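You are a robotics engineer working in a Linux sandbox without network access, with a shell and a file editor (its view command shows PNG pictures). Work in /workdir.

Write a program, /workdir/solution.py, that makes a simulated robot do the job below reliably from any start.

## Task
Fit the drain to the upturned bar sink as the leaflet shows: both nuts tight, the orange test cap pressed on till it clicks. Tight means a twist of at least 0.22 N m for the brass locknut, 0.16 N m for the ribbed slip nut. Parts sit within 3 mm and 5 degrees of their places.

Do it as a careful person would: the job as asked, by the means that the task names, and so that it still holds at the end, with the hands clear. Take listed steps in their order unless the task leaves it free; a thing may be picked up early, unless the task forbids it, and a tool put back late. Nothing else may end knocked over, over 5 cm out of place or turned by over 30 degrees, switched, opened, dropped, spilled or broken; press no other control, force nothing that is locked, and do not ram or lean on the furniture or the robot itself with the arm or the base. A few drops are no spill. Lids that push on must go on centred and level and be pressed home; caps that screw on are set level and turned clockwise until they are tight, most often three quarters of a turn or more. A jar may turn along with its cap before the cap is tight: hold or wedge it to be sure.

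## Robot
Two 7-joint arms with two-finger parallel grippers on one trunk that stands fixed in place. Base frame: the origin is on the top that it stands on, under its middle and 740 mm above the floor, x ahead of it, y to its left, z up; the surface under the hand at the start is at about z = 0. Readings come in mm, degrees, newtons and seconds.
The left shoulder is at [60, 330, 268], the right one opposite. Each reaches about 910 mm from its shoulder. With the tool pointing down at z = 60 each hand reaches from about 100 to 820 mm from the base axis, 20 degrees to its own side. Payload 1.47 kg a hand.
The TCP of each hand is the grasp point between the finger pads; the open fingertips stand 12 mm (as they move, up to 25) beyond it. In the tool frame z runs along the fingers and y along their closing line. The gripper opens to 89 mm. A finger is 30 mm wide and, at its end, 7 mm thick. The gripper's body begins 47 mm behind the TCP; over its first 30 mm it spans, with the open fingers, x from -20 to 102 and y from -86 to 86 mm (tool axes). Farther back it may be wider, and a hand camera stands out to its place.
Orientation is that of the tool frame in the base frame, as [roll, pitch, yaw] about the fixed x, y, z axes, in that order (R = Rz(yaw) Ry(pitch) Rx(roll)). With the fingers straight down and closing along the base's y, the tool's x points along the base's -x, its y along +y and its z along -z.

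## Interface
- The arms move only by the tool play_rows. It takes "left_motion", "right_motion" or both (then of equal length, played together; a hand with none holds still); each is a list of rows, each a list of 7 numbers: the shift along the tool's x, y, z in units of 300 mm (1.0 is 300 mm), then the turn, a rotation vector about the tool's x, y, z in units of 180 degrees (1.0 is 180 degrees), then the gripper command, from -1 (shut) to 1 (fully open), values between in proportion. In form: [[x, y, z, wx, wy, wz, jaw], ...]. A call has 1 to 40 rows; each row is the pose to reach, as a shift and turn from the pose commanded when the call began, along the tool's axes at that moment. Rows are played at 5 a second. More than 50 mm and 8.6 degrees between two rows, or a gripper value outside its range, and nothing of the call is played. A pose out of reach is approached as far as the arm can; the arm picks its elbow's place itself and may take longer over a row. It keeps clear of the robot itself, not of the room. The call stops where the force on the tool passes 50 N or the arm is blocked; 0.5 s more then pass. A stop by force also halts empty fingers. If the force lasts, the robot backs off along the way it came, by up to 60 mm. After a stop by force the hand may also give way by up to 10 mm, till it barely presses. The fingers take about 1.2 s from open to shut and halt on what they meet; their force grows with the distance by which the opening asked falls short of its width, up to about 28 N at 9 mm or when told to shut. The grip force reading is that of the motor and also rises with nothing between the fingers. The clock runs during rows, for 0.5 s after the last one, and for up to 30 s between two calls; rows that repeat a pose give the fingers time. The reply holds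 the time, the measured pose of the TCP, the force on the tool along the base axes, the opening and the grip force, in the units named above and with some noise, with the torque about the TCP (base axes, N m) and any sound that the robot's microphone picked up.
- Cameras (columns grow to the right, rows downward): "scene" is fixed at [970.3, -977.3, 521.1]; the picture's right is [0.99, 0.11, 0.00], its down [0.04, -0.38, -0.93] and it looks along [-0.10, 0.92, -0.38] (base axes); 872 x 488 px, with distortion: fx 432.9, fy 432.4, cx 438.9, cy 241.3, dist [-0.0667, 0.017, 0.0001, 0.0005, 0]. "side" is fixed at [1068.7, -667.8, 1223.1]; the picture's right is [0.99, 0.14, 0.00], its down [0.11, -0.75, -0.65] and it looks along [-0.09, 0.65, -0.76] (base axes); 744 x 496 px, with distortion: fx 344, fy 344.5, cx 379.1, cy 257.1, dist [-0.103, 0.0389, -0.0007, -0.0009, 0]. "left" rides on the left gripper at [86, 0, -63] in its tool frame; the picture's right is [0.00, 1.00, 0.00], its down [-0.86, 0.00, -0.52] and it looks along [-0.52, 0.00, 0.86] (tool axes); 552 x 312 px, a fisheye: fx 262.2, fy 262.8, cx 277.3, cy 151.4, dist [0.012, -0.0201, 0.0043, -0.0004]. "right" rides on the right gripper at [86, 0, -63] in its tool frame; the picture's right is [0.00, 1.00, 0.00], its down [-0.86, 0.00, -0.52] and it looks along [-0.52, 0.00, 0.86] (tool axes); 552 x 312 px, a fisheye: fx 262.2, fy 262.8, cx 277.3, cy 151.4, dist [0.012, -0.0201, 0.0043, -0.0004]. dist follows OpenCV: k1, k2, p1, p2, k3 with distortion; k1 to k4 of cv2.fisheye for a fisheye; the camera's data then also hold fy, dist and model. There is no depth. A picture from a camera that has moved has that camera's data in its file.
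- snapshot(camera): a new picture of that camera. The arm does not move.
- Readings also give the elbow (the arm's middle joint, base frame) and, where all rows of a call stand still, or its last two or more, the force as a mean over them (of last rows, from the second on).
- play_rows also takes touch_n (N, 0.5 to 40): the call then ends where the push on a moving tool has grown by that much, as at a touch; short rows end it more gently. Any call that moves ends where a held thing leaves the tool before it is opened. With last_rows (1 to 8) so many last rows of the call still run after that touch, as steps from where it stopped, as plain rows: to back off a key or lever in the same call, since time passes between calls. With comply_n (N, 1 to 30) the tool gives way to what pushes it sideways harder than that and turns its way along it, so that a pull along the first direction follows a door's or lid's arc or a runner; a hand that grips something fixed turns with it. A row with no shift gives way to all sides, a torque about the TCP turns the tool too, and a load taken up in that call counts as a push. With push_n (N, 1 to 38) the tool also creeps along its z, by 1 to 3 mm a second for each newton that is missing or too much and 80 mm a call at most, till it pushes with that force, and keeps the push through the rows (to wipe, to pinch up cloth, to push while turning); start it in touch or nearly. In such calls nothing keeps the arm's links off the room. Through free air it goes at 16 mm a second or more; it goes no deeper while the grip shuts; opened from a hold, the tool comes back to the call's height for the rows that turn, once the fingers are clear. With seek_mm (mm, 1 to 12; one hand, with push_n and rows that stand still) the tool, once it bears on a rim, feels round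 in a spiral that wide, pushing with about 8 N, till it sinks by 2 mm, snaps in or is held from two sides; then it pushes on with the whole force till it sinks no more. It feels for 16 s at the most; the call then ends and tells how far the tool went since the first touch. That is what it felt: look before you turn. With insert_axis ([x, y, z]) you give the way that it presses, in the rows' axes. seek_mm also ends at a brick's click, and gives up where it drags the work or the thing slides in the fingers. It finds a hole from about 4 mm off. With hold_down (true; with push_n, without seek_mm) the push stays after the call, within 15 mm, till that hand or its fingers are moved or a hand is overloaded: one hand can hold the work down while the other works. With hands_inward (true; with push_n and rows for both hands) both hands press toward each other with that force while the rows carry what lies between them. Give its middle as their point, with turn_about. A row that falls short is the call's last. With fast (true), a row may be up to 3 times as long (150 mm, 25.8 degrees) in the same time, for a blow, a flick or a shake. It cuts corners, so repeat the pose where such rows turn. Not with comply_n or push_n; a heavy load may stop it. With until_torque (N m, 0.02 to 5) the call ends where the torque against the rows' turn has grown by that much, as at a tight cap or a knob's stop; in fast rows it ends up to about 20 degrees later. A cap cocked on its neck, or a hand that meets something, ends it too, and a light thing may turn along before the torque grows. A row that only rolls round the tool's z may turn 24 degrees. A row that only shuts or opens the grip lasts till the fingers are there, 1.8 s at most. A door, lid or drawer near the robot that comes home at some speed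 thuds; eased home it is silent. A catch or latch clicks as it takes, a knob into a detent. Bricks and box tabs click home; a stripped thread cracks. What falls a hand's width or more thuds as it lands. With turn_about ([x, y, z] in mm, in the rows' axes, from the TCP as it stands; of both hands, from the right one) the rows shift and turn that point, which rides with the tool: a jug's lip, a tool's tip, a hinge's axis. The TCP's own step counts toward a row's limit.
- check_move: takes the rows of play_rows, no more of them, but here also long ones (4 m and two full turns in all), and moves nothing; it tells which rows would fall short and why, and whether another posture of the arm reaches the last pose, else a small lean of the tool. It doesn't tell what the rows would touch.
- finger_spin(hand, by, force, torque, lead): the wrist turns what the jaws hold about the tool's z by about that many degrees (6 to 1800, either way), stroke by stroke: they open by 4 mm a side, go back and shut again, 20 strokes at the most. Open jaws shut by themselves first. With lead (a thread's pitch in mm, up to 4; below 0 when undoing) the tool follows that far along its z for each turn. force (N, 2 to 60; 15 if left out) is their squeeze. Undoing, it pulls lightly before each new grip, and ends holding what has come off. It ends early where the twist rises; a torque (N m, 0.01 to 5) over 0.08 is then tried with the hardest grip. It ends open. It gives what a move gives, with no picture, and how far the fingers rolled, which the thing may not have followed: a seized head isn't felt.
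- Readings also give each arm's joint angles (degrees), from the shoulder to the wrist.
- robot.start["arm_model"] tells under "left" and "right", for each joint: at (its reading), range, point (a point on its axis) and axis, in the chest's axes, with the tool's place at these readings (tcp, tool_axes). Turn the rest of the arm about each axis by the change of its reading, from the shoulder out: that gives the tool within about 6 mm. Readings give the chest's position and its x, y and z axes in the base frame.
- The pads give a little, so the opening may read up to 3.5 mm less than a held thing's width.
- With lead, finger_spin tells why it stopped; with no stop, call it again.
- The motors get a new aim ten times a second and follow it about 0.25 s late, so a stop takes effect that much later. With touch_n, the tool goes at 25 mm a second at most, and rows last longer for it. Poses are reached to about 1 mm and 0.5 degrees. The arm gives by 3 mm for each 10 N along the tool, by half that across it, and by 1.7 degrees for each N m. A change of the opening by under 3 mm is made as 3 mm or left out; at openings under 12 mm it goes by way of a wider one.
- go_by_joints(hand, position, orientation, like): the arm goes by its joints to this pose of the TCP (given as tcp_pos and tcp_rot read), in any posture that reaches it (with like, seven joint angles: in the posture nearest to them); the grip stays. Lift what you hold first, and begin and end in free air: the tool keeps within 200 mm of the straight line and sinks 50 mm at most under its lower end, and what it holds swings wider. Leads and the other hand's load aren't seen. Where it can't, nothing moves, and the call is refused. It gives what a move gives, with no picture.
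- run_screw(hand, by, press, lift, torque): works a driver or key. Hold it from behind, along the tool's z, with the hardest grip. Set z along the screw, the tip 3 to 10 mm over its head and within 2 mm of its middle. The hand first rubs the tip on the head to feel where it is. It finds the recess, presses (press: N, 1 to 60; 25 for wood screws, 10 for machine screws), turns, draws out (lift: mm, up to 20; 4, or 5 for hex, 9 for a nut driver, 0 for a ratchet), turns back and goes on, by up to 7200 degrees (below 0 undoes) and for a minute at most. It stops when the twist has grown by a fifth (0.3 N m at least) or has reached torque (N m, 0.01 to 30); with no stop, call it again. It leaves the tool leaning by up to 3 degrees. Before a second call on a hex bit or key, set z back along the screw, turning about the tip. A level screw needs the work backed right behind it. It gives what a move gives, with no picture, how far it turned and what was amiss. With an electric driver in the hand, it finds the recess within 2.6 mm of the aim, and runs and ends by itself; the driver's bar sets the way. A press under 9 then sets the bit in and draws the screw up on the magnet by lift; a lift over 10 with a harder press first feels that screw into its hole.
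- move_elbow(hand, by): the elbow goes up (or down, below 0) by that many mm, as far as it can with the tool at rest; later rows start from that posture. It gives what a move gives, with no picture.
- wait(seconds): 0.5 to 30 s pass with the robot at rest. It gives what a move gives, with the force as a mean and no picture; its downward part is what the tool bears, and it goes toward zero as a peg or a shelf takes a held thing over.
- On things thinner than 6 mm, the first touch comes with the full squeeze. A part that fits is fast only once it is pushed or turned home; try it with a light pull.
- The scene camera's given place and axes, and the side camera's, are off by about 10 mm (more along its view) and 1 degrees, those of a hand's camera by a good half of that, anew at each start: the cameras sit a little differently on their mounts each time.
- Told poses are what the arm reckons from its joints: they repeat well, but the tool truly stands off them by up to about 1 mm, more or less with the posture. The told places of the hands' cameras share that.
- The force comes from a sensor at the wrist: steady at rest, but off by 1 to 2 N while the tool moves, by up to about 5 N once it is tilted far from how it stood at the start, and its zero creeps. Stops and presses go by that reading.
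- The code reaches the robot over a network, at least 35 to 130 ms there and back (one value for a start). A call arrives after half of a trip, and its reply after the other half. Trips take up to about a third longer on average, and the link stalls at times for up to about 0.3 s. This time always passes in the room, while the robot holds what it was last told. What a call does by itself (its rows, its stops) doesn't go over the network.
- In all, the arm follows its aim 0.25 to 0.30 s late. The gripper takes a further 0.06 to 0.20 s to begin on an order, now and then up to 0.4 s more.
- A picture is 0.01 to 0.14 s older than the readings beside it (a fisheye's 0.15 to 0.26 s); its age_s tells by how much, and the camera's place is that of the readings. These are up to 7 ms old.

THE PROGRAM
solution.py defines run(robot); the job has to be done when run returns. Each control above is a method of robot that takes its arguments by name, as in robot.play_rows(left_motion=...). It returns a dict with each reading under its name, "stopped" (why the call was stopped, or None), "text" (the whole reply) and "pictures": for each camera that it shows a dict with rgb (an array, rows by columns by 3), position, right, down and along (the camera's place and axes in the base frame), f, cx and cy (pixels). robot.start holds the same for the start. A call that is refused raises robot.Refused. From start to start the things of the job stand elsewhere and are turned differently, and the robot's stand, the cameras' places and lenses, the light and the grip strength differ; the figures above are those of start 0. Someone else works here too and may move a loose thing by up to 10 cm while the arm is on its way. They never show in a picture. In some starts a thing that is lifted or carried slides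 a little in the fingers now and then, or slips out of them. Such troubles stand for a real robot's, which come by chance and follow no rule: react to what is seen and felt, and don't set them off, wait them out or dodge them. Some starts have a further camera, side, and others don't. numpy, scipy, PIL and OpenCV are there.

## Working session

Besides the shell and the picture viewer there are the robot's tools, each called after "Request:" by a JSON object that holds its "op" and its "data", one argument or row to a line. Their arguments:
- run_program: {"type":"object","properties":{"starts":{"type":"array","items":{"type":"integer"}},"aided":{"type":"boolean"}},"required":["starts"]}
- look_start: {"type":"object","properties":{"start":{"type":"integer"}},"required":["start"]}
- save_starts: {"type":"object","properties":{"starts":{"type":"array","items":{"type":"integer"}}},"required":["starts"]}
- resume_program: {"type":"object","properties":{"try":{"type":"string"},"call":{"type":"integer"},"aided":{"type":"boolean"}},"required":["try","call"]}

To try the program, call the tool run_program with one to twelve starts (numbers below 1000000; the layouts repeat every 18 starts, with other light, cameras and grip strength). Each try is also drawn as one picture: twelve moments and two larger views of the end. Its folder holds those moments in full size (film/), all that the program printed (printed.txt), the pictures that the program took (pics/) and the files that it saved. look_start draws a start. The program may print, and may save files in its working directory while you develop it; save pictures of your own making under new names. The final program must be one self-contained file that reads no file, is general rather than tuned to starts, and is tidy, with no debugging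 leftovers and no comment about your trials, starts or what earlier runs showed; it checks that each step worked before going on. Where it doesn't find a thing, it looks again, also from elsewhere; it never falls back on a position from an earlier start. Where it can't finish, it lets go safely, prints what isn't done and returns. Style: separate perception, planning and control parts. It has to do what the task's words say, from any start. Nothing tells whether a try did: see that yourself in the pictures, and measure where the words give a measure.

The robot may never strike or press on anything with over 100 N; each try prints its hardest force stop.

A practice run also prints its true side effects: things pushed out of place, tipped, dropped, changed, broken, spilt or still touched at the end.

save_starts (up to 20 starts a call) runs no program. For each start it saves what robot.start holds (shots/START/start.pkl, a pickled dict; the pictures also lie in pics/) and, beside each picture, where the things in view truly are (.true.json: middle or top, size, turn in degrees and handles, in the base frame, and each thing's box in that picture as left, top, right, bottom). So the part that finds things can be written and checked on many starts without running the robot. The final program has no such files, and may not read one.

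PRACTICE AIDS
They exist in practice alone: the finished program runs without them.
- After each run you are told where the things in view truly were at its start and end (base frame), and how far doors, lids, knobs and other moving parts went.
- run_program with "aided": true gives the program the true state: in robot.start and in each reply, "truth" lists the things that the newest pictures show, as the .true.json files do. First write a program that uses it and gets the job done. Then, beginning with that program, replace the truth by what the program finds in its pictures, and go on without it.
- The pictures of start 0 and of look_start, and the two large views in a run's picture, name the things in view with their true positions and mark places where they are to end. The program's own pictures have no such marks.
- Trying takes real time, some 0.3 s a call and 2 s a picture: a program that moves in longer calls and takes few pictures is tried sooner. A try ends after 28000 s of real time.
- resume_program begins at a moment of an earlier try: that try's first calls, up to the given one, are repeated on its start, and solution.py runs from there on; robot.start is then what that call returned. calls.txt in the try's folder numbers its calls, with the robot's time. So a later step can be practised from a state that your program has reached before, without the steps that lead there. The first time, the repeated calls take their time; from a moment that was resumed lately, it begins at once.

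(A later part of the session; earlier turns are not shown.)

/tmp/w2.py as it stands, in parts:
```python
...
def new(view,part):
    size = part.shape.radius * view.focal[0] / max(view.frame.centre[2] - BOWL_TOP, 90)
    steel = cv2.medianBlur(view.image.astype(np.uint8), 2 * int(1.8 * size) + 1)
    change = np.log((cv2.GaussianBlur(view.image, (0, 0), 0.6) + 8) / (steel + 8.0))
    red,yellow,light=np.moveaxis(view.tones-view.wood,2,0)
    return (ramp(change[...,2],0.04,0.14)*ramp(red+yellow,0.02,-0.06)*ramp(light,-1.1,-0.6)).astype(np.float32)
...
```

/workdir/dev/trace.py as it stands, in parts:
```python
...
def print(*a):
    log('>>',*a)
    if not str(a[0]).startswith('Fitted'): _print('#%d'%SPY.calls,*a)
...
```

Request:
{"op": "run_program", "data": {
  "starts": [192,193,194,195,196,197,198,199,200,201,202,203],
  "aided": false
}}

```text
start 192: the program ran to its end; ended at 1133 s after 724 calls; force stops 0; side effects: none; picture: runs/075_start192/film.png
truly, at the start (base frame, mm): upturned bar sink middle [514.0, 72.0, 70.0], turned 99.0 degrees; rubber gasket middle [623.0, -174.0, 23.0], turned 87.0 degrees; friction ring middle [539.0, -240.0, 22.0], turned 87.0 degrees; tailpiece washer middle [402.0, 423.0, 15.0], turned -179.0 degrees; flanged tailpiece middle [627.0, 347.0, 38.0], turned -101.0 degrees; brass locknut middle [463.0, -166.0, 27.0], turned 87.0 degrees; ribbed slip nut middle [481.0, 550.0, 14.0], turned -145.0 degrees; test cap middle [406.0, 276.0, 10.0], turned -4.0 degrees; leaflet middle [182.0, 42.0, 133.0], turned 91.0 degrees; ring board middle [541.0, -205.0, 11.0], turned 87.0 degrees
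truly, at the end (base frame, mm): upturned bar sink middle [512.0, 77.0, 70.0], turned 95.0 degrees; rubber gasket middle [512.0, 77.0, 102.0], turned -178.0 degrees; friction ring middle [512.0, 77.0, 105.0], turned 176.0 degrees; tailpiece washer middle [512.0, 78.0, 141.0], turned -73.0 degrees; flanged tailpiece middle [512.0, 78.0, 180.0], turned -26.0 degrees; brass locknut middle [512.0, 77.0, 111.0], turned 152.0 degrees; ribbed slip nut middle [512.0, 77.0, 140.0], turned -106.0 degrees; test cap middle [512.0, 78.0, 212.0], turned -105.0 degrees; pipe board middle [467.0, 443.0, 15.0], turned 105.0 degrees
Fitted: rubber gasket.
Fitted: friction ring.
Setback: the right arm was stopped: stopped in row 3 (right hand): the held thing left the tool; the commanded pose is now the measured one.
Setback: the locknut is not in the hand.
Fitted: locknut.
Setback: the tailpiece washer is not in the hand.
Setback: the left arm was stopped: stopped in row 1 (left hand): the held thing left the tool; the commanded pose is now the measured one.
Fitted: tailpiece washer.
Setback: the tailpiece is no longer where it was.
Fitted: tailpiece.
Fitted: slip nut.
Fitted: test cap.

start 193: the program ran to its end; ended at 989 s after 617 calls; force stops 0; side effects: none; picture: runs/075_start193/film.png
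truly, at the start (base frame, mm): upturned bar sink middle [498.0, 9.0, 70.0], turned 12.0 degrees; rubber gasket middle [618.0, -266.0, 23.0], turned 77.0 degrees; friction ring middle [525.0, -316.0, 22.0], turned 77.0 degrees; tailpiece washer middle [621.0, 299.0, 17.0], turned 88.0 degrees; flanged tailpiece middle [370.0, 237.0, 38.0], turned -126.0 degrees; brass locknut middle [462.0, -230.0, 27.0], turned 77.0 degrees; ribbed slip nut middle [388.0, 424.0, 9.0], turned -25.0 degrees; test cap middle [634.0, 405.0, 19.0], turned -55.0 degrees; leaflet middle [194.0, 67.0, 133.0], turned 88.0 degrees; ring board middle [532.0, -282.0, 11.0], turned 77.0 degrees
truly, at the end (base frame, mm): upturned bar sink middle [496.0, 7.0, 70.0], turned 9.0 degrees; rubber gasket middle [496.0, 8.0, 102.0], turned -19.0 degrees; friction ring middle [497.0, 7.0, 105.0], turned 160.0 degrees; tailpiece washer middle [496.0, 7.0, 141.0], turned 156.0 degrees; flanged tailpiece middle [497.0, 7.0, 180.0], turned 167.0 degrees; brass locknut middle [496.0, 7.0, 111.0], turned 145.0 degrees; ribbed slip nut middle [496.0, 7.0, 140.0], turned -39.0 degrees; test cap middle [497.0, 7.0, 212.0], turned 171.0 degrees; pipe board middle [548.0, 358.0, 15.0], turned 99.0 degrees; ring board middle [533.0, -282.0, 11.0], turned 77.0 degrees
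Fitted: rubber gasket.
Fitted: friction ring.
Setback: the right arm was stopped: stopped in row 3 (right hand): the held thing left the tool; the commanded pose is now the measured one.
Setback: the locknut is not in the hand.
Fitted: locknut.
Fitted: tailpiece washer.
Fitted: tailpiece.
Fitted: slip nut.
Fitted: test cap.

start 194: the program ran to its end; ended at 1037 s after 679 calls; force stops 0; side effects: none; picture: runs/075_start194/film.png
truly, at the start (base frame, mm): upturned bar sink middle [481.0, 107.0, 70.0], turned 160.0 degrees; rubber gasket middle [604.0, -225.0, 23.0], turned 86.0 degrees; friction ring middle [519.0, -289.0, 22.0], turned 86.0 degrees; tailpiece washer middle [349.0, 469.0, 6.0], turned -74.0 degrees; flanged tailpiece middle [439.0, 374.0, 47.0], turned 6.0 degrees; brass locknut middle [444.0, -213.0, 27.0], turned 86.0 degrees; ribbed slip nut middle [631.0, 447.0, 9.0], turned -114.0 degrees; test cap middle [484.0, 522.0, 10.0], turned -1.0 degrees; leaflet middle [175.0, 33.0, 133.0], turned 87.0 degrees; ring board middle [521.0, -254.0, 11.0], turned 86.0 degrees
truly, at the end (base frame, mm): upturned bar sink middle [476.0, 110.0, 70.0], turned 156.0 degrees; rubber gasket middle [475.0, 109.0, 102.0], turned -38.0 degrees; friction ring middle [476.0, 110.0, 105.0], turned 173.0 degrees; tailpiece washer middle [476.0, 110.0, 141.0], turned -134.0 degrees; flanged tailpiece middle [475.0, 109.0, 180.0], turned -67.0 degrees; brass locknut middle [476.0, 110.0, 111.0], turned 152.0 degrees; ribbed slip nut middle [476.0, 110.0, 140.0], turned 131.0 degrees; test cap middle [475.0, 109.0, 212.0], turned -119.0 degrees; pipe board middle [488.0, 403.0, 15.0], turned 89.0 degrees; ring board middle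 [521.0, -254.0, 11.0], turned 86.0 degrees
Fitted: rubber gasket.
Fitted: friction ring.
Fitted: locknut.
Fitted: tailpiece washer.
Fitted: tailpiece.
Fitted: slip nut.
Fitted: test cap.

start 195: the program ran to its end; ended at 903 s after 567 calls; force stops 0; side effects: none; picture: runs/075_start195/film.png
truly, at the start (base frame, mm): upturned bar sink middle [472.0, 13.0, 70.0], turned -79.0 degrees; rubber gasket middle [600.0, -234.0, 23.0], turned 95.0 degrees; friction ring middle [527.0, -310.0, 22.0], turned 95.0 degrees; tailpiece washer middle [626.0, 371.0, 6.0], turned -102.0 degrees; flanged tailpiece middle [627.0, 492.0, 38.0], turned 129.0 degrees; brass locknut middle [441.0, -248.0, 27.0], turned 95.0 degrees; ribbed slip nut middle [493.0, 491.0, 9.0], turned -45.0 degrees; test cap middle [370.0, 394.0, 19.0], turned -139.0 degrees; leaflet middle [181.0, -12.0, 133.0], turned 96.0 degrees; ring board middle [524.0, -275.0, 11.0], turned 95.0 degrees; pipe board middle [462.0, 332.0, 15.0], turned 93.0 degrees
truly, at the end (base frame, mm): upturned bar sink middle [471.0, 14.0, 70.0], turned -79.0 degrees; rubber gasket middle [471.0, 15.0, 102.0], turned -5.0 degrees; friction ring middle [471.0, 13.0, 105.0], turned 178.0 degrees; tailpiece washer middle [471.0, 14.0, 141.0], turned -151.0 degrees; flanged tailpiece middle [471.0, 14.0, 180.0], turned -71.0 degrees; brass locknut middle [471.0, 14.0, 111.0], turned -164.0 degrees; ribbed slip nut middle [471.0, 14.0, 140.0], turned -122.0 degrees; test cap middle [471.0, 14.0, 212.0], turned -112.0 degrees; pipe board middle [462.0, 332.0, 15.0], turned 93.0 degrees; ring board middle [524.0, -275.0, 11.0], turned 95.0 degrees
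Fitted: rubber gasket.
Fitted: friction ring.
Fitted: locknut.
Fitted: tailpiece washer.
Fitted: tailpiece.
Fitted: slip nut.
Fitted: test cap.

start 196: the program ran to its end; ended at 1543 s after 1003 calls; force stops 0; side effects: none; picture: runs/075_start196/film.png
truly, at the start (base frame, mm): upturned bar sink middle [490.0, 89.0, 70.0], turned 9.0 degrees; rubber gasket middle [615.0, -184.0, 23.0], turned 91.0 degrees; friction ring middle [537.0, -256.0, 22.0], turned 91.0 degrees; tailpiece washer middle [523.0, 548.0, 6.0], turned -24.0 degrees; flanged tailpiece middle [531.0, 281.0, 38.0], turned -12.0 degrees; brass locknut middle [456.0, -188.0, 27.0], turned 91.0 degrees; ribbed slip nut middle [629.0, 502.0, 9.0], turned 59.0 degrees; test cap middle [368.0, 297.0, 10.0], turned 109.0 degrees; leaflet middle [200.0, -9.0, 133.0], turned 96.0 degrees
truly, at the end (base frame, mm): upturned bar sink middle [490.0, 89.0, 70.0], turned 9.0 degrees; rubber gasket middle [489.0, 89.0, 102.0], turned -180.0 degrees; friction ring middle [485.0, 95.0, 130.0], turned 37.0 degrees; tailpiece washer middle [523.0, 548.0, 6.0], turned -24.0 degrees; flanged tailpiece middle [531.0, 281.0, 38.0], turned -12.0 degrees; brass locknut middle [583.0, -69.0, 6.0], turned 96.0 degrees; ribbed slip nut middle [629.0, 502.0, 9.0], turned 59.0 degrees; test cap middle [368.0, 297.0, 10.0], turned 109.0 degrees; pipe board middle [490.0, 410.0, 15.0], turned 90.0 degrees
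Fitted: rubber gasket.
Fitted: friction ring.
Setback: the right arm was stopped: stopped in row 3 (right hand): the held thing left the tool; the commanded pose is now the measured one.
Setback: the locknut is not in the hand.
Setback: the right arm was stopped: stopped (right hand): the held thing left the tool; the commanded pose is now the measured one.
Setback: the right arm was stopped: stopped (right hand): the held thing left the tool; the commanded pose is now the measured one.
Setback: the locknut is not in the hand.
Setback: the locknut did not take the thread.
Setback: the friction ring was not found.
Setback: the friction ring was not found.
Setback: the friction ring was not found.
Setback: the friction ring was not found.
Setback: the friction ring was not found.
Setback: the friction ring was not found.
Setback: the friction ring was not found.
Setback: the friction ring was not found.
Stopped: the friction ring was not found. Not done: friction ring, locknut, tailpiece washer, tailpiece, slip nut, test cap.

start 197: the program ran to its end; ended at 852 s after 532 calls; force stops 0; side effects: none; picture: runs/075_start197/film.png
truly, at the start (base frame, mm): upturned bar sink middle [438.0, 35.0, 70.0], turned 48.0 degrees; rubber gasket middle [331.0, -248.0, 23.0], turned 31.0 degrees; friction ring middle [230.0, -216.0, 22.0], turned 31.0 degrees; tailpiece washer middle [674.0, 416.0, 11.0], turned -107.0 degrees; flanged tailpiece middle [702.0, 100.0, 38.0], turned 13.0 degrees; brass locknut middle [248.0, -111.0, 27.0], turned 31.0 degrees; ribbed slip nut middle [588.0, 155.0, 9.0], turned 46.0 degrees; test cap middle [714.0, 367.0, 19.0], turned -145.0 degrees; leaflet middle [277.0, 303.0, 133.0], turned 49.0 degrees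; ring board middle [260.0, -197.0, 11.0], turned 31.0 degrees
truly, at the end (base frame, mm): upturned bar sink middle [439.0, 39.0, 70.0], turned 46.0 degrees; rubber gasket middle [440.0, 39.0, 102.0], turned 170.0 degrees; friction ring middle [440.0, 40.0, 105.0], turned -5.0 degrees; flanged tailpiece middle [440.0, 38.0, 180.0], turned 9.0 degrees; brass locknut middle [439.0, 39.0, 111.0], turned 148.0 degrees; ribbed slip nut middle [439.0, 39.0, 140.0], turned -20.0 degrees; test cap middle [440.0, 38.0, 212.0], turned 154.0 degrees; pipe board middle [690.0, 288.0, 15.0], turned 46.0 degrees; leaflet middle [277.0, 303.0, 133.0], turned 49.0 degrees
Fitted: rubber gasket.
Fitted: friction ring.
Fitted: locknut.
Fitted: tailpiece washer.
Fitted: tailpiece.
Fitted: slip nut.
Fitted: test cap.

start 198: the program ran to its end; ended at 995 s after 665 calls; force stops 0; side effects: none; picture: runs/075_start198/film.png
truly, at the start (base frame, mm): upturned bar sink middle [492.0, 37.0, 70.0], turned -74.0 degrees; rubber gasket middle [609.0, -223.0, 23.0], turned 101.0 degrees; friction ring middle [544.0, -308.0, 22.0], turned 101.0 degrees; tailpiece washer middle [474.0, 485.0, 6.0], turned 35.0 degrees; flanged tailpiece middle [472.0, 310.0, 47.0], turned 163.0 degrees; brass locknut middle [452.0, -255.0, 27.0], turned 101.0 degrees; ribbed slip nut middle [633.0, 443.0, 9.0], turned -54.0 degrees; test cap middle [346.0, 393.0, 10.0], turned -162.0 degrees; leaflet middle [199.0, -36.0, 133.0], turned 90.0 degrees; ring board middle [537.0, -273.0, 11.0], turned 101.0 degrees; pipe board middle [490.0, 360.0, 15.0], turned 90.0 degrees
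truly, at the end (base frame, mm): upturned bar sink middle [493.0, 37.0, 70.0], turned -78.0 degrees; rubber gasket middle [492.0, 37.0, 102.0], turned 8.0 degrees; friction ring middle [493.0, 37.0, 105.0], turned 173.0 degrees; tailpiece washer middle [493.0, 38.0, 141.0], turned -72.0 degrees; flanged tailpiece middle [493.0, 38.0, 180.0], turned 121.0 degrees; brass locknut middle [493.0, 37.0, 111.0], turned -163.0 degrees; ribbed slip nut middle [493.0, 37.0, 140.0], turned -105.0 degrees; test cap middle [493.0, 38.0, 212.0], turned 132.0 degrees; pipe board middle [490.0, 360.0, 15.0], turned 90.0 degrees; ring board middle [538.0, -273.0, 11.0], turned 101.0 degrees
Fitted: rubber gasket.
Fitted: friction ring.
Fitted: locknut.
Fitted: tailpiece washer.
Fitted: tailpiece.
Fitted: slip nut.
Setback: the left arm was stopped: stopped (left hand): the held thing left the tool; the commanded pose is now the measured one.
Setback: the test cap is not in the hand.
Fitted: test cap.

start 199: the program ran to its end; ended at 911 s after 595 calls; force stops 0; side effects: none; picture: runs/075_start199/film.png
truly, at the start (base frame, mm): upturned bar sink middle [479.0, 4.0, 70.0], turned -168.0 degrees; rubber gasket middle [583.0, -278.0, 23.0], turned 88.0 degrees; friction ring middle [500.0, -344.0, 22.0], turned 88.0 degrees; tailpiece washer middle [584.0, 227.0, 8.0], turned -32.0 degrees; flanged tailpiece middle [318.0, 363.0, 17.0], turned 88.0 degrees; brass locknut middle [423.0, -271.0, 27.0], turned 88.0 degrees; ribbed slip nut middle [610.0, 446.0, 9.0], turned 179.0 degrees; test cap middle [543.0, 315.0, 19.0], turned 102.0 degrees; leaflet middle [190.0, 51.0, 133.0], turned 88.0 degrees; pipe board middle [467.0, 308.0, 15.0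], turned 96.0 degrees; ring board middle [501.0, -309.0, 11.0], turned 88.0 degrees
truly, at the end (base frame, mm): upturned bar sink middle [481.0, 7.0, 70.0], turned -171.0 degrees; rubber gasket middle [482.0, 7.0, 102.0], turned -8.0 degrees; friction ring middle [481.0, 6.0, 105.0], turned -18.0 degrees; tailpiece washer middle [482.0, 7.0, 141.0], turned -167.0 degrees; flanged tailpiece middle [482.0, 7.0, 180.0], turned 103.0 degrees; brass locknut middle [481.0, 7.0, 111.0], turned 149.0 degrees; ribbed slip nut middle [481.0, 7.0, 140.0], turned 72.0 degrees; test cap middle [482.0, 7.0, 212.0], turned 43.0 degrees; ring board middle [501.0, -309.0, 11.0], turned 88.0 degrees; pipe board middle [467.0, 308.0, 15.0], turned 96.0 degrees
Fitted: rubber gasket.
Fitted: friction ring.
Fitted: locknut.
Fitted: tailpiece washer.
Fitted: tailpiece.
Fitted: slip nut.
Fitted: test cap.

start 200: the program ran to its end; ended at 852 s after 619 calls; force stops 0; side effects: none; picture: runs/075_start200/film.png
truly, at the start (base frame, mm): upturned bar sink middle [493.0, 123.0, 70.0], turned -21.0 degrees; rubber gasket middle [604.0, -173.0, 23.0], turned 96.0 degrees; friction ring middle [532.0, -251.0, 22.0], turned 96.0 degrees; tailpiece washer middle [373.0, 339.0, 6.0], turned 138.0 degrees; flanged tailpiece middle [350.0, 439.0, 38.0], turned -62.0 degrees; brass locknut middle [445.0, -190.0, 27.0], turned 96.0 degrees; ribbed slip nut middle [554.0, 548.0, 9.0], turned 114.0 degrees; test cap middle [634.0, 412.0, 10.0], turned 178.0 degrees; leaflet middle [197.0, 28.0, 133.0], turned 90.0 degrees; pipe board middle [490.0, 410.0, 15.0], turned 90.0 degrees; ring board middle [528.0, -216.0, 11.0], turned 96.0 degrees
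truly, at the end (base frame, mm): upturned bar sink middle [493.0, 123.0, 70.0], turned -21.0 degrees; rubber gasket middle [494.0, 123.0, 102.0], turned -6.0 degrees; friction ring middle [548.0, -251.0, 10.0], turned 82.0 degrees; tailpiece washer middle [373.0, 339.0, 6.0], turned 138.0 degrees; flanged tailpiece middle [350.0, 439.0, 38.0], turned -62.0 degrees; brass locknut middle [432.0, -193.0, 27.0], turned 95.0 degrees; ribbed slip nut middle [554.0, 548.0, 9.0], turned 114.0 degrees; test cap middle [634.0, 412.0, 10.0], turned 178.0 degrees; pipe board middle [490.0, 410.0, 15.0], turned 90.0 degrees
Fitted: rubber gasket.
Setback: the fingers did not close on the friction ring.
Setback: the fingers did not close on the friction ring.
Setback: a finger met something beside the friction ring.
Setback: the fingers did not close on the friction ring.
Setback: a finger met something beside the friction ring.
Setback: the fingers did not close on the friction ring.
Setback: the fingers did not close on the friction ring.
Setback: a finger met something beside the friction ring.
Setback: the fingers did not close on the friction ring.
Setback: the fingers did not close on the friction ring.
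Setback: a finger met something beside the friction ring.
Setback: the fingers did not close on the friction ring.
Setback: a finger met something beside the friction ring.
Setback: the fingers did not close on the friction ring.
Stopped: a finger met something beside the friction ring. Not done: friction ring, locknut, tailpiece washer, tailpiece, slip nut, test cap.

start 201: the program ran to its end; ended at 1081 s after 711 calls; force stops 0; side effects: none; picture: runs/075_start201/film.png
truly, at the start (base frame, mm): upturned bar sink middle [497.0, 12.0, 70.0], turned 99.0 degrees; rubber gasket middle [543.0, -245.0, 23.0], turned 107.0 degrees; friction ring middle [488.0, -335.0, 22.0], turned 107.0 degrees; tailpiece washer middle [400.0, 307.0, 6.0], turned -47.0 degrees; flanged tailpiece middle [510.0, 258.0, 17.0], turned 162.0 degrees; brass locknut middle [390.0, -292.0, 27.0], turned 107.0 degrees; ribbed slip nut middle [367.0, 418.0, 9.0], turned -86.0 degrees; test cap middle [618.0, 353.0, 16.0], turned 163.0 degrees; leaflet middle [179.0, -22.0, 133.0], turned 95.0 degrees
truly, at the end (base frame, mm): upturned bar sink middle [497.0, 9.0, 70.0], turned 98.0 degrees; rubber gasket middle [497.0, 9.0, 102.0], turned 14.0 degrees; friction ring middle [496.0, 9.0, 105.0], turned -168.0 degrees; tailpiece washer middle [497.0, 10.0, 141.0], turned -172.0 degrees; flanged tailpiece middle [497.0, 10.0, 180.0], turned -15.0 degrees; brass locknut middle [497.0, 9.0, 111.0], turned -164.0 degrees; ribbed slip nut middle [497.0, 9.0, 140.0], turned -153.0 degrees; test cap middle [497.0, 10.0, 212.0], turned -97.0 degrees; pipe board middle [517.0, 399.0, 15.0], turned 80.0 degrees; ring board middle [477.0, -302.0, 11.0], turned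 107.0 degrees
Fitted: rubber gasket.
Fitted: friction ring.
Fitted: locknut.
Fitted: tailpiece washer.
Fitted: tailpiece.
Fitted: slip nut.
Fitted: test cap.

start 202: the program ran to its end; ended at 1109 s after 745 calls; force stops 0; side effects: none; picture: runs/075_start202/film.png
truly, at the start (base frame, mm): upturned bar sink middle [420.0, 36.0, 70.0], turned 51.0 degrees; rubber gasket middle [280.0, -229.0, 23.0], turned 45.0 degrees; friction ring middle [174.0, -221.0, 22.0], turned 45.0 degrees; tailpiece washer middle [680.0, 70.0, 6.0], turned -172.0 degrees; flanged tailpiece middle [476.0, 290.0, 17.0], turned -126.0 degrees; brass locknut middle [168.0, -115.0, 27.0], turned 45.0 degrees; ribbed slip nut middle [718.0, 267.0, 15.0], turned -118.0 degrees; test cap middle [588.0, 177.0, 19.0], turned 101.0 degrees; leaflet middle [281.0, 324.0, 133.0], turned 46.0 degrees; pipe board middle [618.0, 230.0, 15.0], turned 47.0 degrees
truly, at the end (base frame, mm): upturned bar sink middle [417.0, 36.0, 70.0], turned 35.0 degrees; rubber gasket middle [416.0, 36.0, 102.0], turned 166.0 degrees; friction ring middle [417.0, 36.0, 105.0], turned -19.0 degrees; tailpiece washer middle [417.0, 36.0, 141.0], turned -162.0 degrees; flanged tailpiece middle [418.0, 36.0, 180.0], turned -77.0 degrees; brass locknut middle [417.0, 36.0, 111.0], turned -46.0 degrees; ribbed slip nut middle [417.0, 36.0, 140.0], turned -93.0 degrees; test cap middle [418.0, 36.0, 212.0], turned 99.0 degrees; pipe board middle [618.0, 230.0, 15.0], turned 47.0 degrees; leaflet middle [281.0, 324.0, 133.0], turned 46.0 degrees
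Fitted: rubber gasket.
Fitted: friction ring.
Setback: the locknut is not seen in the same place twice.
Fitted: locknut.
Fitted: tailpiece washer.
Fitted: tailpiece.
Fitted: slip nut.
Fitted: test cap.

start 203: the program ran to its end; ended at 965 s after 628 calls; force stops 0; side effects: none; picture: runs/075_start203/film.png
truly, at the start (base frame, mm): upturned bar sink middle [512.0, 29.0, 70.0], turned 161.0 degrees; rubber gasket middle [559.0, -259.0, 23.0], turned 82.0 degrees; friction ring middle [470.0, -317.0, 22.0], turned 82.0 degrees; tailpiece washer middle [386.0, 319.0, 11.0], turned 130.0 degrees; flanged tailpiece middle [549.0, 218.0, 17.0], turned -5.0 degrees; brass locknut middle [401.0, -237.0, 27.0], turned 82.0 degrees; ribbed slip nut middle [635.0, 463.0, 9.0], turned 164.0 degrees; test cap middle [467.0, 263.0, 16.0], turned -70.0 degrees; pipe board middle [490.0, 360.0, 15.0], turned 90.0 degrees; leaflet middle [192.0, 26.0, 133.0], turned 89.0 degrees; ring board middle [475.0, -283.0, 11.0], turned 82.0 degrees
truly, at the end (base frame, mm): upturned bar sink middle [510.0, 24.0, 70.0], turned 161.0 degrees; rubber gasket middle [511.0, 25.0, 102.0], turned 4.0 degrees; friction ring middle [509.0, 24.0, 105.0], turned 177.0 degrees; tailpiece washer middle [510.0, 25.0, 141.0], turned 133.0 degrees; flanged tailpiece middle [511.0, 25.0, 180.0], turned -43.0 degrees; brass locknut middle [510.0, 24.0, 111.0], turned 129.0 degrees; ribbed slip nut middle [510.0, 24.0, 140.0], turned 49.0 degrees; test cap middle [511.0, 25.0, 212.0], turned -161.0 degrees; pipe board middle [490.0, 360.0, 15.0], turned 90.0 degrees; ring board middle [475.0, -283.0, 11.0], turned 82.0 degrees
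Fitted: rubber gasket.
Fitted: friction ring.
Fitted: locknut.
Setback: the right arm was stopped: stopped (right hand): the held thing left the tool; the commanded pose is now the measured one.
Setback: the tailpiece washer is not in the hand.
Fitted: tailpiece washer.
Fitted: tailpiece.
Fitted: slip nut.
Fitted: test cap.
```

View /workdir/runs/075_start200/film.png

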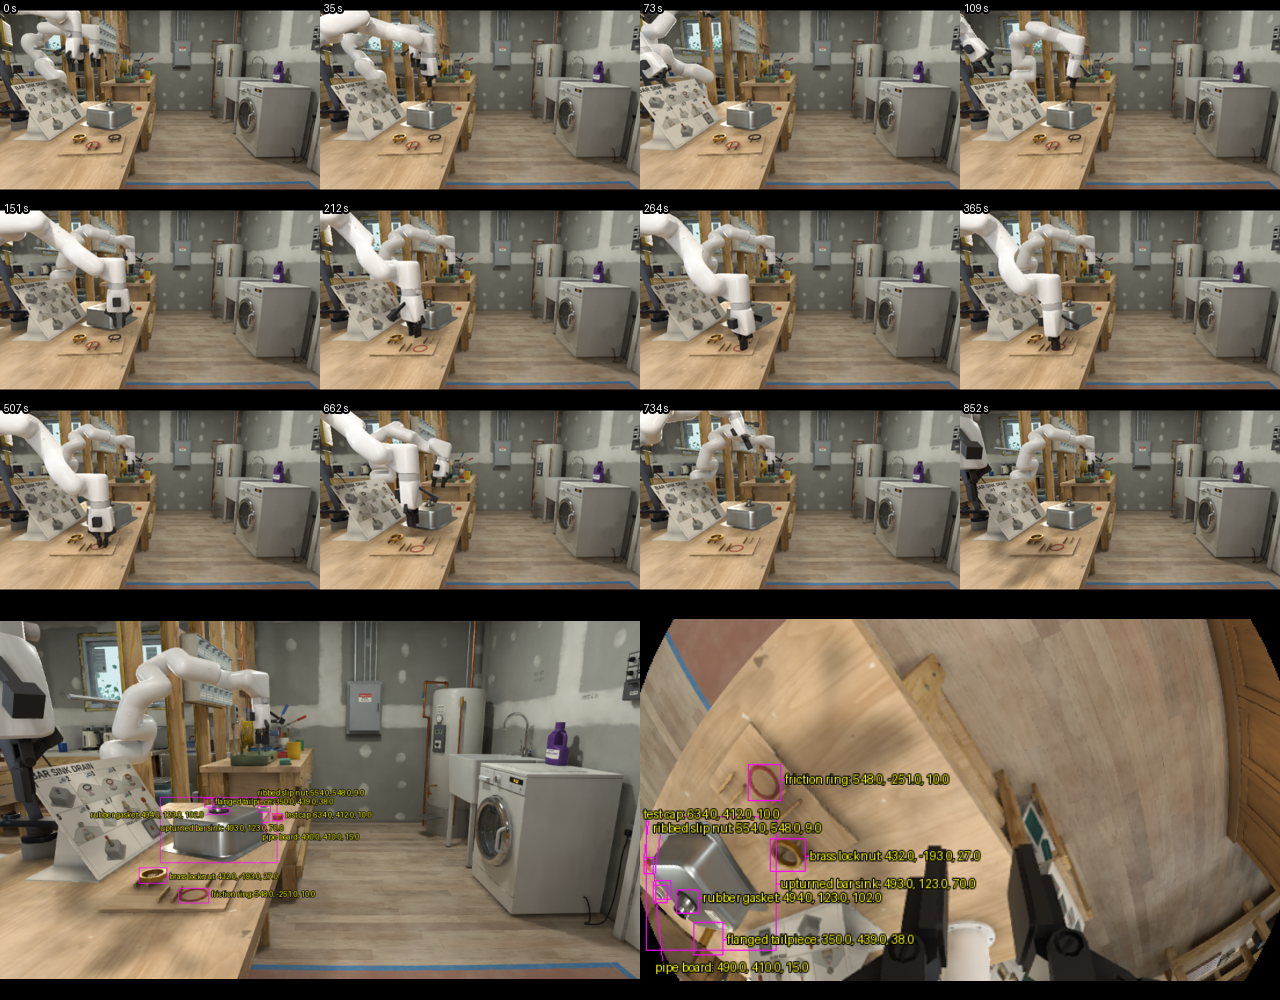

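```bash
cd /workdir && ls runs/075_start200 runs/075_start200/pics | head -120; cut -c1-220 runs/075_start200/calls.txt | sed -n 1,140p
```

```text
runs/075_start200:
calls.txt
film
film.png
pics
printed.txt
solution.py

runs/075_start200/pics:
000_left.json
000_left.png
000_right.json
000_right.png
000_scene.json
000_scene.png
000_side.json
000_side.png
007_right.json
007_right.png
013_right.json
013_right.png
017_right.json
017_right.png
022_right.json
022_right.png
030_right.json
030_right.png
039_right.json
039_right.png
078_left.json
078_left.png
083_left.json
083_left.png
091_left.json
091_left.png
103_left.json
103_left.png
116_right.json
116_right.png
123_right.json
123_right.png
139_right.json
139_right.png
146_right.json
146_right.png
158_right.json
158_right.png
165_right.json
165_right.png
172_right.json
172_right.png
179_right.json
179_right.png
202_right.json
202_right.png
207_right.json
207_right.png
214_right.json
214_right.png
233_right.json
233_right.png
239_right.json
239_right.png
245_right.json
245_right.png
265_right.json
265_right.png
270_right.json
270_right.png
275_right.json
275_right.png
280_right.json
280_right.png
287_right.json
287_right.png
293_right.json
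293_right.png
309_right.json
309_right.png
317_right.json
317_right.png
321_right.json
321_right.png
334_left.json
334_left.png
339_right.json
339_right.png
345_right.json
345_right.png
373_right.json
373_right.png
378_right.json
378_right.png
382_right.json
382_right.png
388_right.json
388_right.png
394_right.json
394_right.png
400_right.json
400_right.png
419_right.json
419_right.png
426_right.json
426_right.png
433_right.json
433_right.png
447_left.json
447_left.png
453_right.json
453_right.png
459_right.json
459_right.png
487_right.json
487_right.png
492_right.json
492_right.png
496_right.json
496_right.png
502_left.json
1 1.5 s go_by_joints
2 3.0 s go_by_joints
3 4.6 s go_by_joints
4 6.7 s play_rows
5 7.8 s wait
6 7.9 s snapshot
7 9.6 s go_by_joints
8 11.2 s go_by_joints
9 12.8 s go_by_joints
10 13.9 s wait
11 14.0 s snapshot
12 16.7 s go_by_joints
13 17.8 s wait
14 17.9 s snapshot
15 20.3 s go_by_joints
16 21.7 s go_by_joints
17 23.1 s wait
18 23.2 s snapshot
19 24.6 s go_by_joints
20 25.8 s go_by_joints
21 27.4 s go_by_joints
22 28.7 s go_by_joints
23 29.7 s go_by_joints
24 30.8 s wait
25 30.9 s snapshot
26 32.3 s go_by_joints
27 33.4 s go_by_joints
28 34.9 s go_by_joints
29 36.6 s go_by_joints
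30 37.6 s go_by_joints
31 38.7 s go_by_joints
32 39.8 s wait
33 39.9 s snapshot
34 51.2 s go_by_joints
35 52.7 s go_by_joints
36 53.8 s go_by_joints
37 55.3 s play_rows
38 60.4 s play_rows
39 62.1 s play_rows
40 65.2 s play_rows
41 67.5 s go_by_joints
42 68.7 s go_by_joints
43 69.9 s go_by_joints
44 71.2 s go_by_joints
45 72.3 s go_by_joints
46 73.4 s go_by_joints
47 74.5 s go_by_joints
48 75.6 s go_by_joints
49 76.7 s go_by_joints
50 78.0 s go_by_joints
51 79.3 s go_by_joints
52 80.6 s go_by_joints
53 81.8 s go_by_joints
54 83.0 s go_by_joints
55 84.1 s go_by_joints
56 86.0 s go_by_joints
57 89.1 s play_rows
58 90.6 s play_rows
59 92.1 s play_rows
60 93.6 s go_by_joints
61 95.0 s go_by_joints
62 97.9 s play_rows
63 99.0 s wait
64 99.1 s snapshot
65 100.9 s go_by_joints
66 102.1 s go_by_joints
67 103.2 s wait
68 103.4 s snapshot
69 104.9 s go_by_joints
70 106.0 s go_by_joints
71 107.2 s go_by_joints
72 108.4 s go_by_joints
73 109.3 s go_by_joints
74 110.5 s wait
75 110.6 s snapshot
76 112.5 s go_by_joints
77 113.8 s go_by_joints
78 115.1 s go_by_joints
79 116.4 s go_by_joints
80 117.7 s go_by_joints
81 118.9 s go_by_joints
82 120.3 s go_by_joints
83 121.2 s go_by_joints
84 122.3 s wait
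85 122.5 s snapshot
86 126.4 s go_by_joints
87 127.7 s go_by_joints
88 129.1 s go_by_joints
89 130.4 s go_by_joints
90 131.8 s go_by_joints
91 133.1 s go_by_joints
92 135.4 s go_by_joints
93 137.7 s go_by_joints
94 139.8 s play_rows
95 141.0 s wait
96 141.1 s snapshot
97 142.8 s play_rows
98 143.6 s play_rows
99 144.5 s play_rows
100 145.4 s play_rows
101 146.6 s wait
102 146.7 s snapshot
103 147.9 s play_rows
104 148.8 s play_rows
105 149.7 s play_rows
106 150.6 s play_rows
107 154.7 s play_rows
108 156.2 s play_rows
109 157.7 s play_rows
110 159.0 s play_rows
111 160.7 s play_rows
112 162.1 s play_rows
113 163.6 s play_rows
114 164.9 s play_rows
115 166.0 s wait
116 166.2 s snapshot
117 168.9 s go_by_joints
118 170.4 s go_by_joints
119 171.9 s go_by_joints
120 173.4 s go_by_joints
121 174.5 s wait
122 174.6 s snapshot
123 176.2 s play_rows
124 177.3 s play_rows
125 178.2 s play_rows
126 179.1 s play_rows
127 179.9 s play_rows
128 180.8 s play_rows
129 183.1 s play_rows
130 184.3 s play_rows
131 185.6 s play_rows
132 186.8 s wait
133 186.9 s snapshot
134 190.1 s go_by_joints
135 191.4 s go_by_joints
136 192.7 s go_by_joints
137 195.4 s play_rows
138 196.5 s wait
139 196.7 s snapshot
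140 198.8 s play_rows
```

```bash
cd /workdir && cut -c1-220 runs/075_start200/calls.txt | sed -n 134,215p | paste - - - - ; cat dev/mq.py | head -40
```

```text
134 190.1 s go_by_joints	135 191.4 s go_by_joints	136 192.7 s go_by_joints	137 195.4 s play_rows
138 196.5 s wait	139 196.7 s snapshot	140 198.8 s play_rows	141 199.8 s play_rows
142 200.7 s play_rows	143 201.8 s play_rows	144 202.9 s wait	145 203.0 s snapshot
146 205.4 s play_rows	147 206.6 s play_rows	148 207.5 s play_rows	149 208.4 s play_rows
150 209.3 s play_rows	151 210.4 s wait	152 210.6 s snapshot	153 212.0 s play_rows
154 212.9 s play_rows	155 213.8 s play_rows	156 214.7 s play_rows	157 218.8 s play_rows
158 219.9 s play_rows	159 221.1 s play_rows	160 222.6 s play_rows	161 223.8 s play_rows
162 224.9 s play_rows	163 226.0 s play_rows	164 227.1 s play_rows	165 229.4 s go_by_joints
166 231.0 s go_by_joints	167 232.4 s go_by_joints	168 233.8 s go_by_joints	169 235.4 s go_by_joints
170 237.1 s play_rows	171 238.2 s wait	172 238.4 s snapshot	173 240.5 s go_by_joints
174 243.0 s go_by_joints	175 245.3 s play_rows	176 246.4 s wait	177 246.7 s snapshot
178 248.5 s play_rows	179 249.4 s play_rows	180 250.3 s play_rows	181 251.2 s play_rows
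182 252.3 s wait	183 252.4 s snapshot	184 254.1 s play_rows	185 255.0 s play_rows
186 255.9 s play_rows	187 260.0 s play_rows	188 261.3 s play_rows	189 262.5 s play_rows
190 263.9 s play_rows	191 265.2 s play_rows	192 266.6 s play_rows	193 267.7 s play_rows
194 268.7 s play_rows	195 271.0 s go_by_joints	196 273.3 s go_by_joints	197 274.3 s go_by_joints
198 276.8 s play_rows	199 278.0 s wait	200 278.1 s snapshot	201 280.6 s go_by_joints
202 282.1 s go_by_joints	203 283.6 s go_by_joints	204 285.3 s play_rows	205 286.5 s wait
206 286.6 s snapshot	207 288.5 s play_rows	208 289.4 s play_rows	209 290.3 s play_rows
210 291.2 s play_rows	211 292.3 s wait	212 292.4 s snapshot	213 294.0 s play_rows
214 294.8 s play_rows	215 295.7 s play_rows		
import glob,pickle,cv2,numpy as np,sys
# usage: mq.py run:idx,idx run:idx ...   (run = 018 or 022_start3)
ims=[]; full='-f' in sys.argv
for a in sys.argv[1:]:
    if a=='-f': continue
    run,idx=a.split(':')
    for i in idx.split(','):
        f=glob.glob(f'/workdir/runs/{run if "_" in run else run+"*"}/p_{int(i):03d}_*.pkl')[0]; d=pickle.load(open(f,'rb')); im=d['pic']['rgb']
        ims.append(cv2.putText((im if full else im[:,80:472]).copy(),f'{run}:{i} {d.get("tag","")}',(5,16),0,0.5,(255,255,0),1))
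n=3 if full else 4
while len(ims)%n: ims.append(ims[0]*0)
cv2.imwrite('/workdir/pics/m.png',np.vstack([np.hstack(ims[i:i+n]) for i in range(0,len(ims),n)])[...,::-1])
```

```bash
cd /workdir && python - <<'E'
from PIL import Image, ImageDraw
names=['116','123','139','146','158','165','172','179','202']
W,H=552,312
im=Image.new('RGB',(W*3,H*3))
for i,n in enumerate(names):
    p=Image.open(f'runs/075_start200/pics/{n}_right.png').convert('RGB')
    ImageDraw.Draw(p).text((5,5),n,fill=(255,255,0))
    im.paste(p,((i%3)*W,(i//3)*H))
im.save('pics/m.png')
E
```

```text
(no output)
```

View /workdir/pics/m.png

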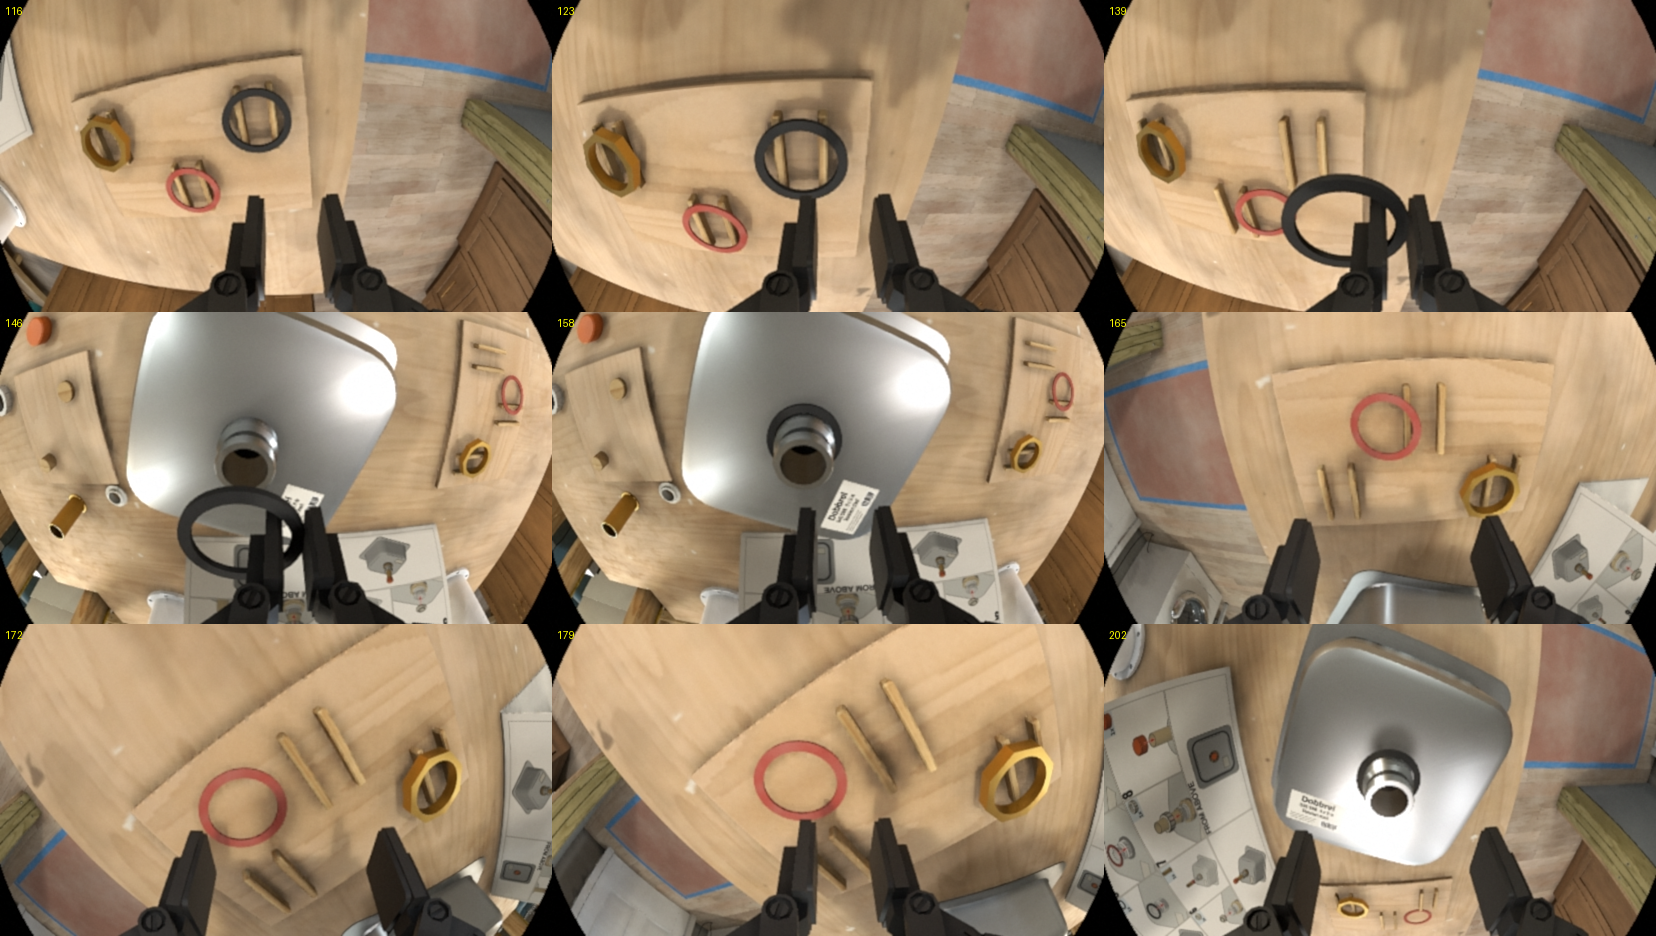

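```bash
cd /workdir && cp solution.py dev/bak/solution_075.py && cat > solution.py <<'E'
def run(robot):
    s = robot.start
    print({k: s[k] for k in ('right_tcp_pos', 'right_tcp_rot', 'right_ft_force', 'right_width', 'right_finger_force', 'stopped')})
    r = robot.snapshot(camera='scene')
    for t in r.get('truth', []):
        print(t)
E
grep -n "^class \|^def \|    def " src/j_fitter.py src/f_grasp.py src/i_scout.py src/k_job.py src/h_mover.py src/g_arm.py | cut -c1-150
```

```text
src/j_fitter.py:4:class Grasp:
src/j_fitter.py:13:class Fitter:
src/j_fitter.py:17:    def __init__(self, mover, scout):
src/j_fitter.py:23:    def take(self, part, for_spigot=True):
src/j_fitter.py:27:        def surcharge(arm, option):
src/j_fitter.py:48:    def on_rails(self, part):
src/j_fitter.py:51:    def lies_flat(self, part):
src/j_fitter.py:54:    def as_it_lies(self, part):
src/j_fitter.py:60:    def placing_cost(self, arm, part, held):
src/j_fitter.py:70:    def can_place(self):
src/j_fitter.py:73:    def go_to_part(self, part, across, surcharge):
src/j_fitter.py:81:    def nearby_grasp(self, arm, part, across, surcharge):
src/j_fitter.py:91:    def close_on(self, arm, part, option):
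src/j_fitter.py:117:    def shut_on(arm, part):
src/j_fitter.py:124:    def take_deeper(self, arm, part, held):
src/j_fitter.py:133:    def sweep(self, options, dip=0.0):
src/j_fitter.py:144:    def drag_out(self, part):
src/j_fitter.py:149:    def shove(self, part):
src/j_fitter.py:155:    def check_grip(self):
src/j_fitter.py:163:    def check_held(self, view):
src/j_fitter.py:170:    def lay_ready(self):
src/j_fitter.py:174:        def unless_handy(_, option):
src/j_fitter.py:181:    def hand_over(self):
src/j_fitter.py:186:        def takeovers(tool):
src/j_fitter.py:189:        def taking_cost(_, option):
src/j_fitter.py:192:        def placing_cost(arm, option):
src/j_fitter.py:213:    def put_back(self):
src/j_fitter.py:220:    def set_down(self, options, surcharge=None):
src/j_fitter.py:229:    def release(self, arm):
src/j_fitter.py:234:    def place(self):
src/j_fitter.py:260:    def find_target(self, view):
src/j_fitter.py:272:    def lower(self, arm, goal, probes):
src/j_fitter.py:286:    def tamp(self, part):
src/j_fitter.py:301:    def screw_down(self, part):
src/j_fitter.py:330:    def check_on_thread(self, wrench):
src/j_fitter.py:339:    def press_cap(self, snaps_before):
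src/j_fitter.py:359:    def snaps(self):
src/j_fitter.py:363:class Wrench:
src/j_fitter.py:367:    def __init__(self, arm, part, nut, yaw):
src/j_fitter.py:372:    def pose(self, angle=0.0, sunk=0.0):
src/j_fitter.py:375:    def nut_pose(self):
src/j_fitter.py:378:    def pull(self, height):
src/j_fitter.py:396:    def engage(self):
src/j_fitter.py:400:    def grip(self):
src/j_fitter.py:405:    def check_grip(self):
src/j_fitter.py:410:    def let_go(self):
src/j_fitter.py:413:    def sinking(self, degrees):
src/j_fitter.py:416:    def stroke(self, end):
src/j_fitter.py:427:    def grip_anew(self):
src/j_fitter.py:432:    def twist_released(self):
src/j_fitter.py:438:    def steady_twist(self):
src/j_fitter.py:445:    def turn_to(self, end):
src/j_fitter.py:457:    def advance(self, angle):
src/j_fitter.py:461:    def twist(self):
src/j_fitter.py:464:    def tighten(self, end):
src/j_fitter.py:480:    def go_back(self):
src/f_grasp.py:14:def leaning(yaw, lean):
src/f_grasp.py:19:def view_options(target, distance, yaw, lean, freedom=30):
src/f_grasp.py:29:def floor_under(part, pose):
src/f_grasp.py:35:def grasp_pose(part, pose, axes, floor):
src/f_grasp.py:49:def lying_orientations(pose):
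src/f_grasp.py:57:def upright_orientations(cell, part, pose, across):
src/f_grasp.py:74:def grasp_options(cell, part, across=None, failed=()):
src/f_grasp.py:101:def drag_options(cell, part):
src/f_grasp.py:119:def shove_options(cell, part):
src/f_grasp.py:130:def offer_options(cell, held, side):
src/f_grasp.py:140:def takeover_options(part, pose, giver):
src/f_grasp.py:151:def lay_down_options(cell, part, held, origin):
src/f_grasp.py:163:def tool_holding(held, centre, yaw):
src/f_grasp.py:170:def lowering(cell, part, held, target, yaw):
src/f_grasp.py:179:def vantage(part, held, tool, point):
src/f_grasp.py:191:def place_options(cell, part, held, failed_yaws=()):
src/f_grasp.py:202:def probe_groups(part):
src/f_grasp.py:210:def wrench_pose(part, nut, yaw):
src/f_grasp.py:217:def wrench_options(part, pose):
src/f_grasp.py:227:def press_options(top):
src/f_grasp.py:233:def tamp_options(cell, part, askew):
src/f_grasp.py:248:def park_options(shoulder):
src/f_grasp.py:258:def pinch_options(leaflet, shift):
src/f_grasp.py:268:def is_hooked(cell, kin, posture):
src/f_grasp.py:275:def unhooking(posture):
src/f_grasp.py:285:def leaflet_shift(cell, kin, route):
src/i_scout.py:3:class Scout:
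src/i_scout.py:12:    def __init__(self, mover):
src/i_scout.py:16:    def view_of(self, target, distance, yaw, lean, freedom=180, opening=0.0, arm=None):
src/i_scout.py:23:    def survey(self):
src/i_scout.py:43:    def calibrate(self, arm, earlier=()):
src/i_scout.py:56:    def calibrate_left(self):
src/i_scout.py:59:    def find_sink_again(self):
src/i_scout.py:69:    def spot_board(self, views):
src/i_scout.py:77:    def spot_parts(self, view):
src/i_scout.py:82:    def note_loose(self, found):
src/i_scout.py:89:    def search(self, part, last_seen):
src/i_scout.py:104:    def search_view(self, part, view):
src/i_scout.py:111:    def examine(self, part):
src/i_scout.py:118:    def look_closer(self, arm, part, views):
src/i_scout.py:131:    def check_stack(self, view, others=()):
src/i_scout.py:139:    def inspect(self, view, part, height):
src/i_scout.py:148:    def is_still_seated(self, part):
src/i_scout.py:152:    def side_view(self, height, yaw=0):
src/i_scout.py:157:    def sight_fitted(self, view, part, height):
src/i_scout.py:164:    def note_fitted(self, sighting, part, height):
src/k_job.py:7:class Job:
src/k_job.py:12:    def __init__(self, robot):
src/k_job.py:21:    def run(self):
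src/k_job.py:32:    def persist(self, step, start_afresh=None):
src/k_job.py:50:    def due(self):
src/k_job.py:53:    def start_afresh(self):
src/k_job.py:59:    def fit_up_to(self, part):
src/k_job.py:75:    def locate(self, part):
src/k_job.py:79:    def pick_up(self, part):
src/k_job.py:90:    def fetch(self, part):
src/k_job.py:100:    def fit(self, part):
src/k_job.py:122:    def clear_hands(self):
src/k_job.py:134:def run(robot):
src/h_mover.py:3:class Mover:
src/h_mover.py:6:    def __init__(self, robot, cell):
src/h_mover.py:12:    def look(self, arm):
src/h_mover.py:16:    def start(self, options, arms, leaflet=True, surcharge=None, staying=None):
src/h_mover.py:31:    def start_right_handed(self, options):
src/h_mover.py:37:    def mind_the_rod(self, arm, poses):
src/h_mover.py:44:    def prepare(self, arm, poses):
src/h_mover.py:53:    def is_clear(self, arm, poses, leaflet=True):
src/h_mover.py:58:    def move_clear(self, arm, goals):
src/h_mover.py:64:    def travel(self, arm, posture):
src/h_mover.py:72:    def follow_leg(self, arm, waypoint):
src/h_mover.py:83:    def make_room(self, plan):
src/h_mover.py:87:        def gap():
src/h_mover.py:97:    def park(self, arm, keep_off=()):
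src/h_mover.py:102:    def withdraw(self, arm):
src/h_mover.py:109:    def unhook(self):
src/h_mover.py:129:    def pinch_leaflet(self, shift):
src/h_mover.py:140:    def slide_leaflet(self, shift):
src/g_arm.py:7:class Arm:
src/g_arm.py:10:    def __init__(self, robot, readings, name, prepare):
src/g_arm.py:18:    def reading(self, key):
src/g_arm.py:22:    def tool(self):
src/g_arm.py:27:    def posture(self):
src/g_arm.py:31:    def opening(self):
src/g_arm.py:35:    def is_empty(self):
src/g_arm.py:39:    def force(self):
src/g_arm.py:42:    def twist_about(self, point):
src/g_arm.py:46:    def call(self, control, **arguments):
src/g_arm.py:56:    def play(self, poses, **options):
src/g_arm.py:70:    def head_for(self, goal, step, **options):
src/g_arm.py:79:    def move(self, goal, step=25.0):
src/g_arm.py:84:    def feel(self, goal, step=1.5, force=3.5):
src/g_arm.py:88:    def settle(self, goal):
src/g_arm.py:97:    def shift(self, offset, step=25.0):
src/g_arm.py:100:    def grip(self, opening):
src/g_arm.py:105:    def go_by_joints(self, posture, goal=None):
src/g_arm.py:114:    def rest(self, seconds=0.5):
src/g_arm.py:117:    def look(self, screens):
```

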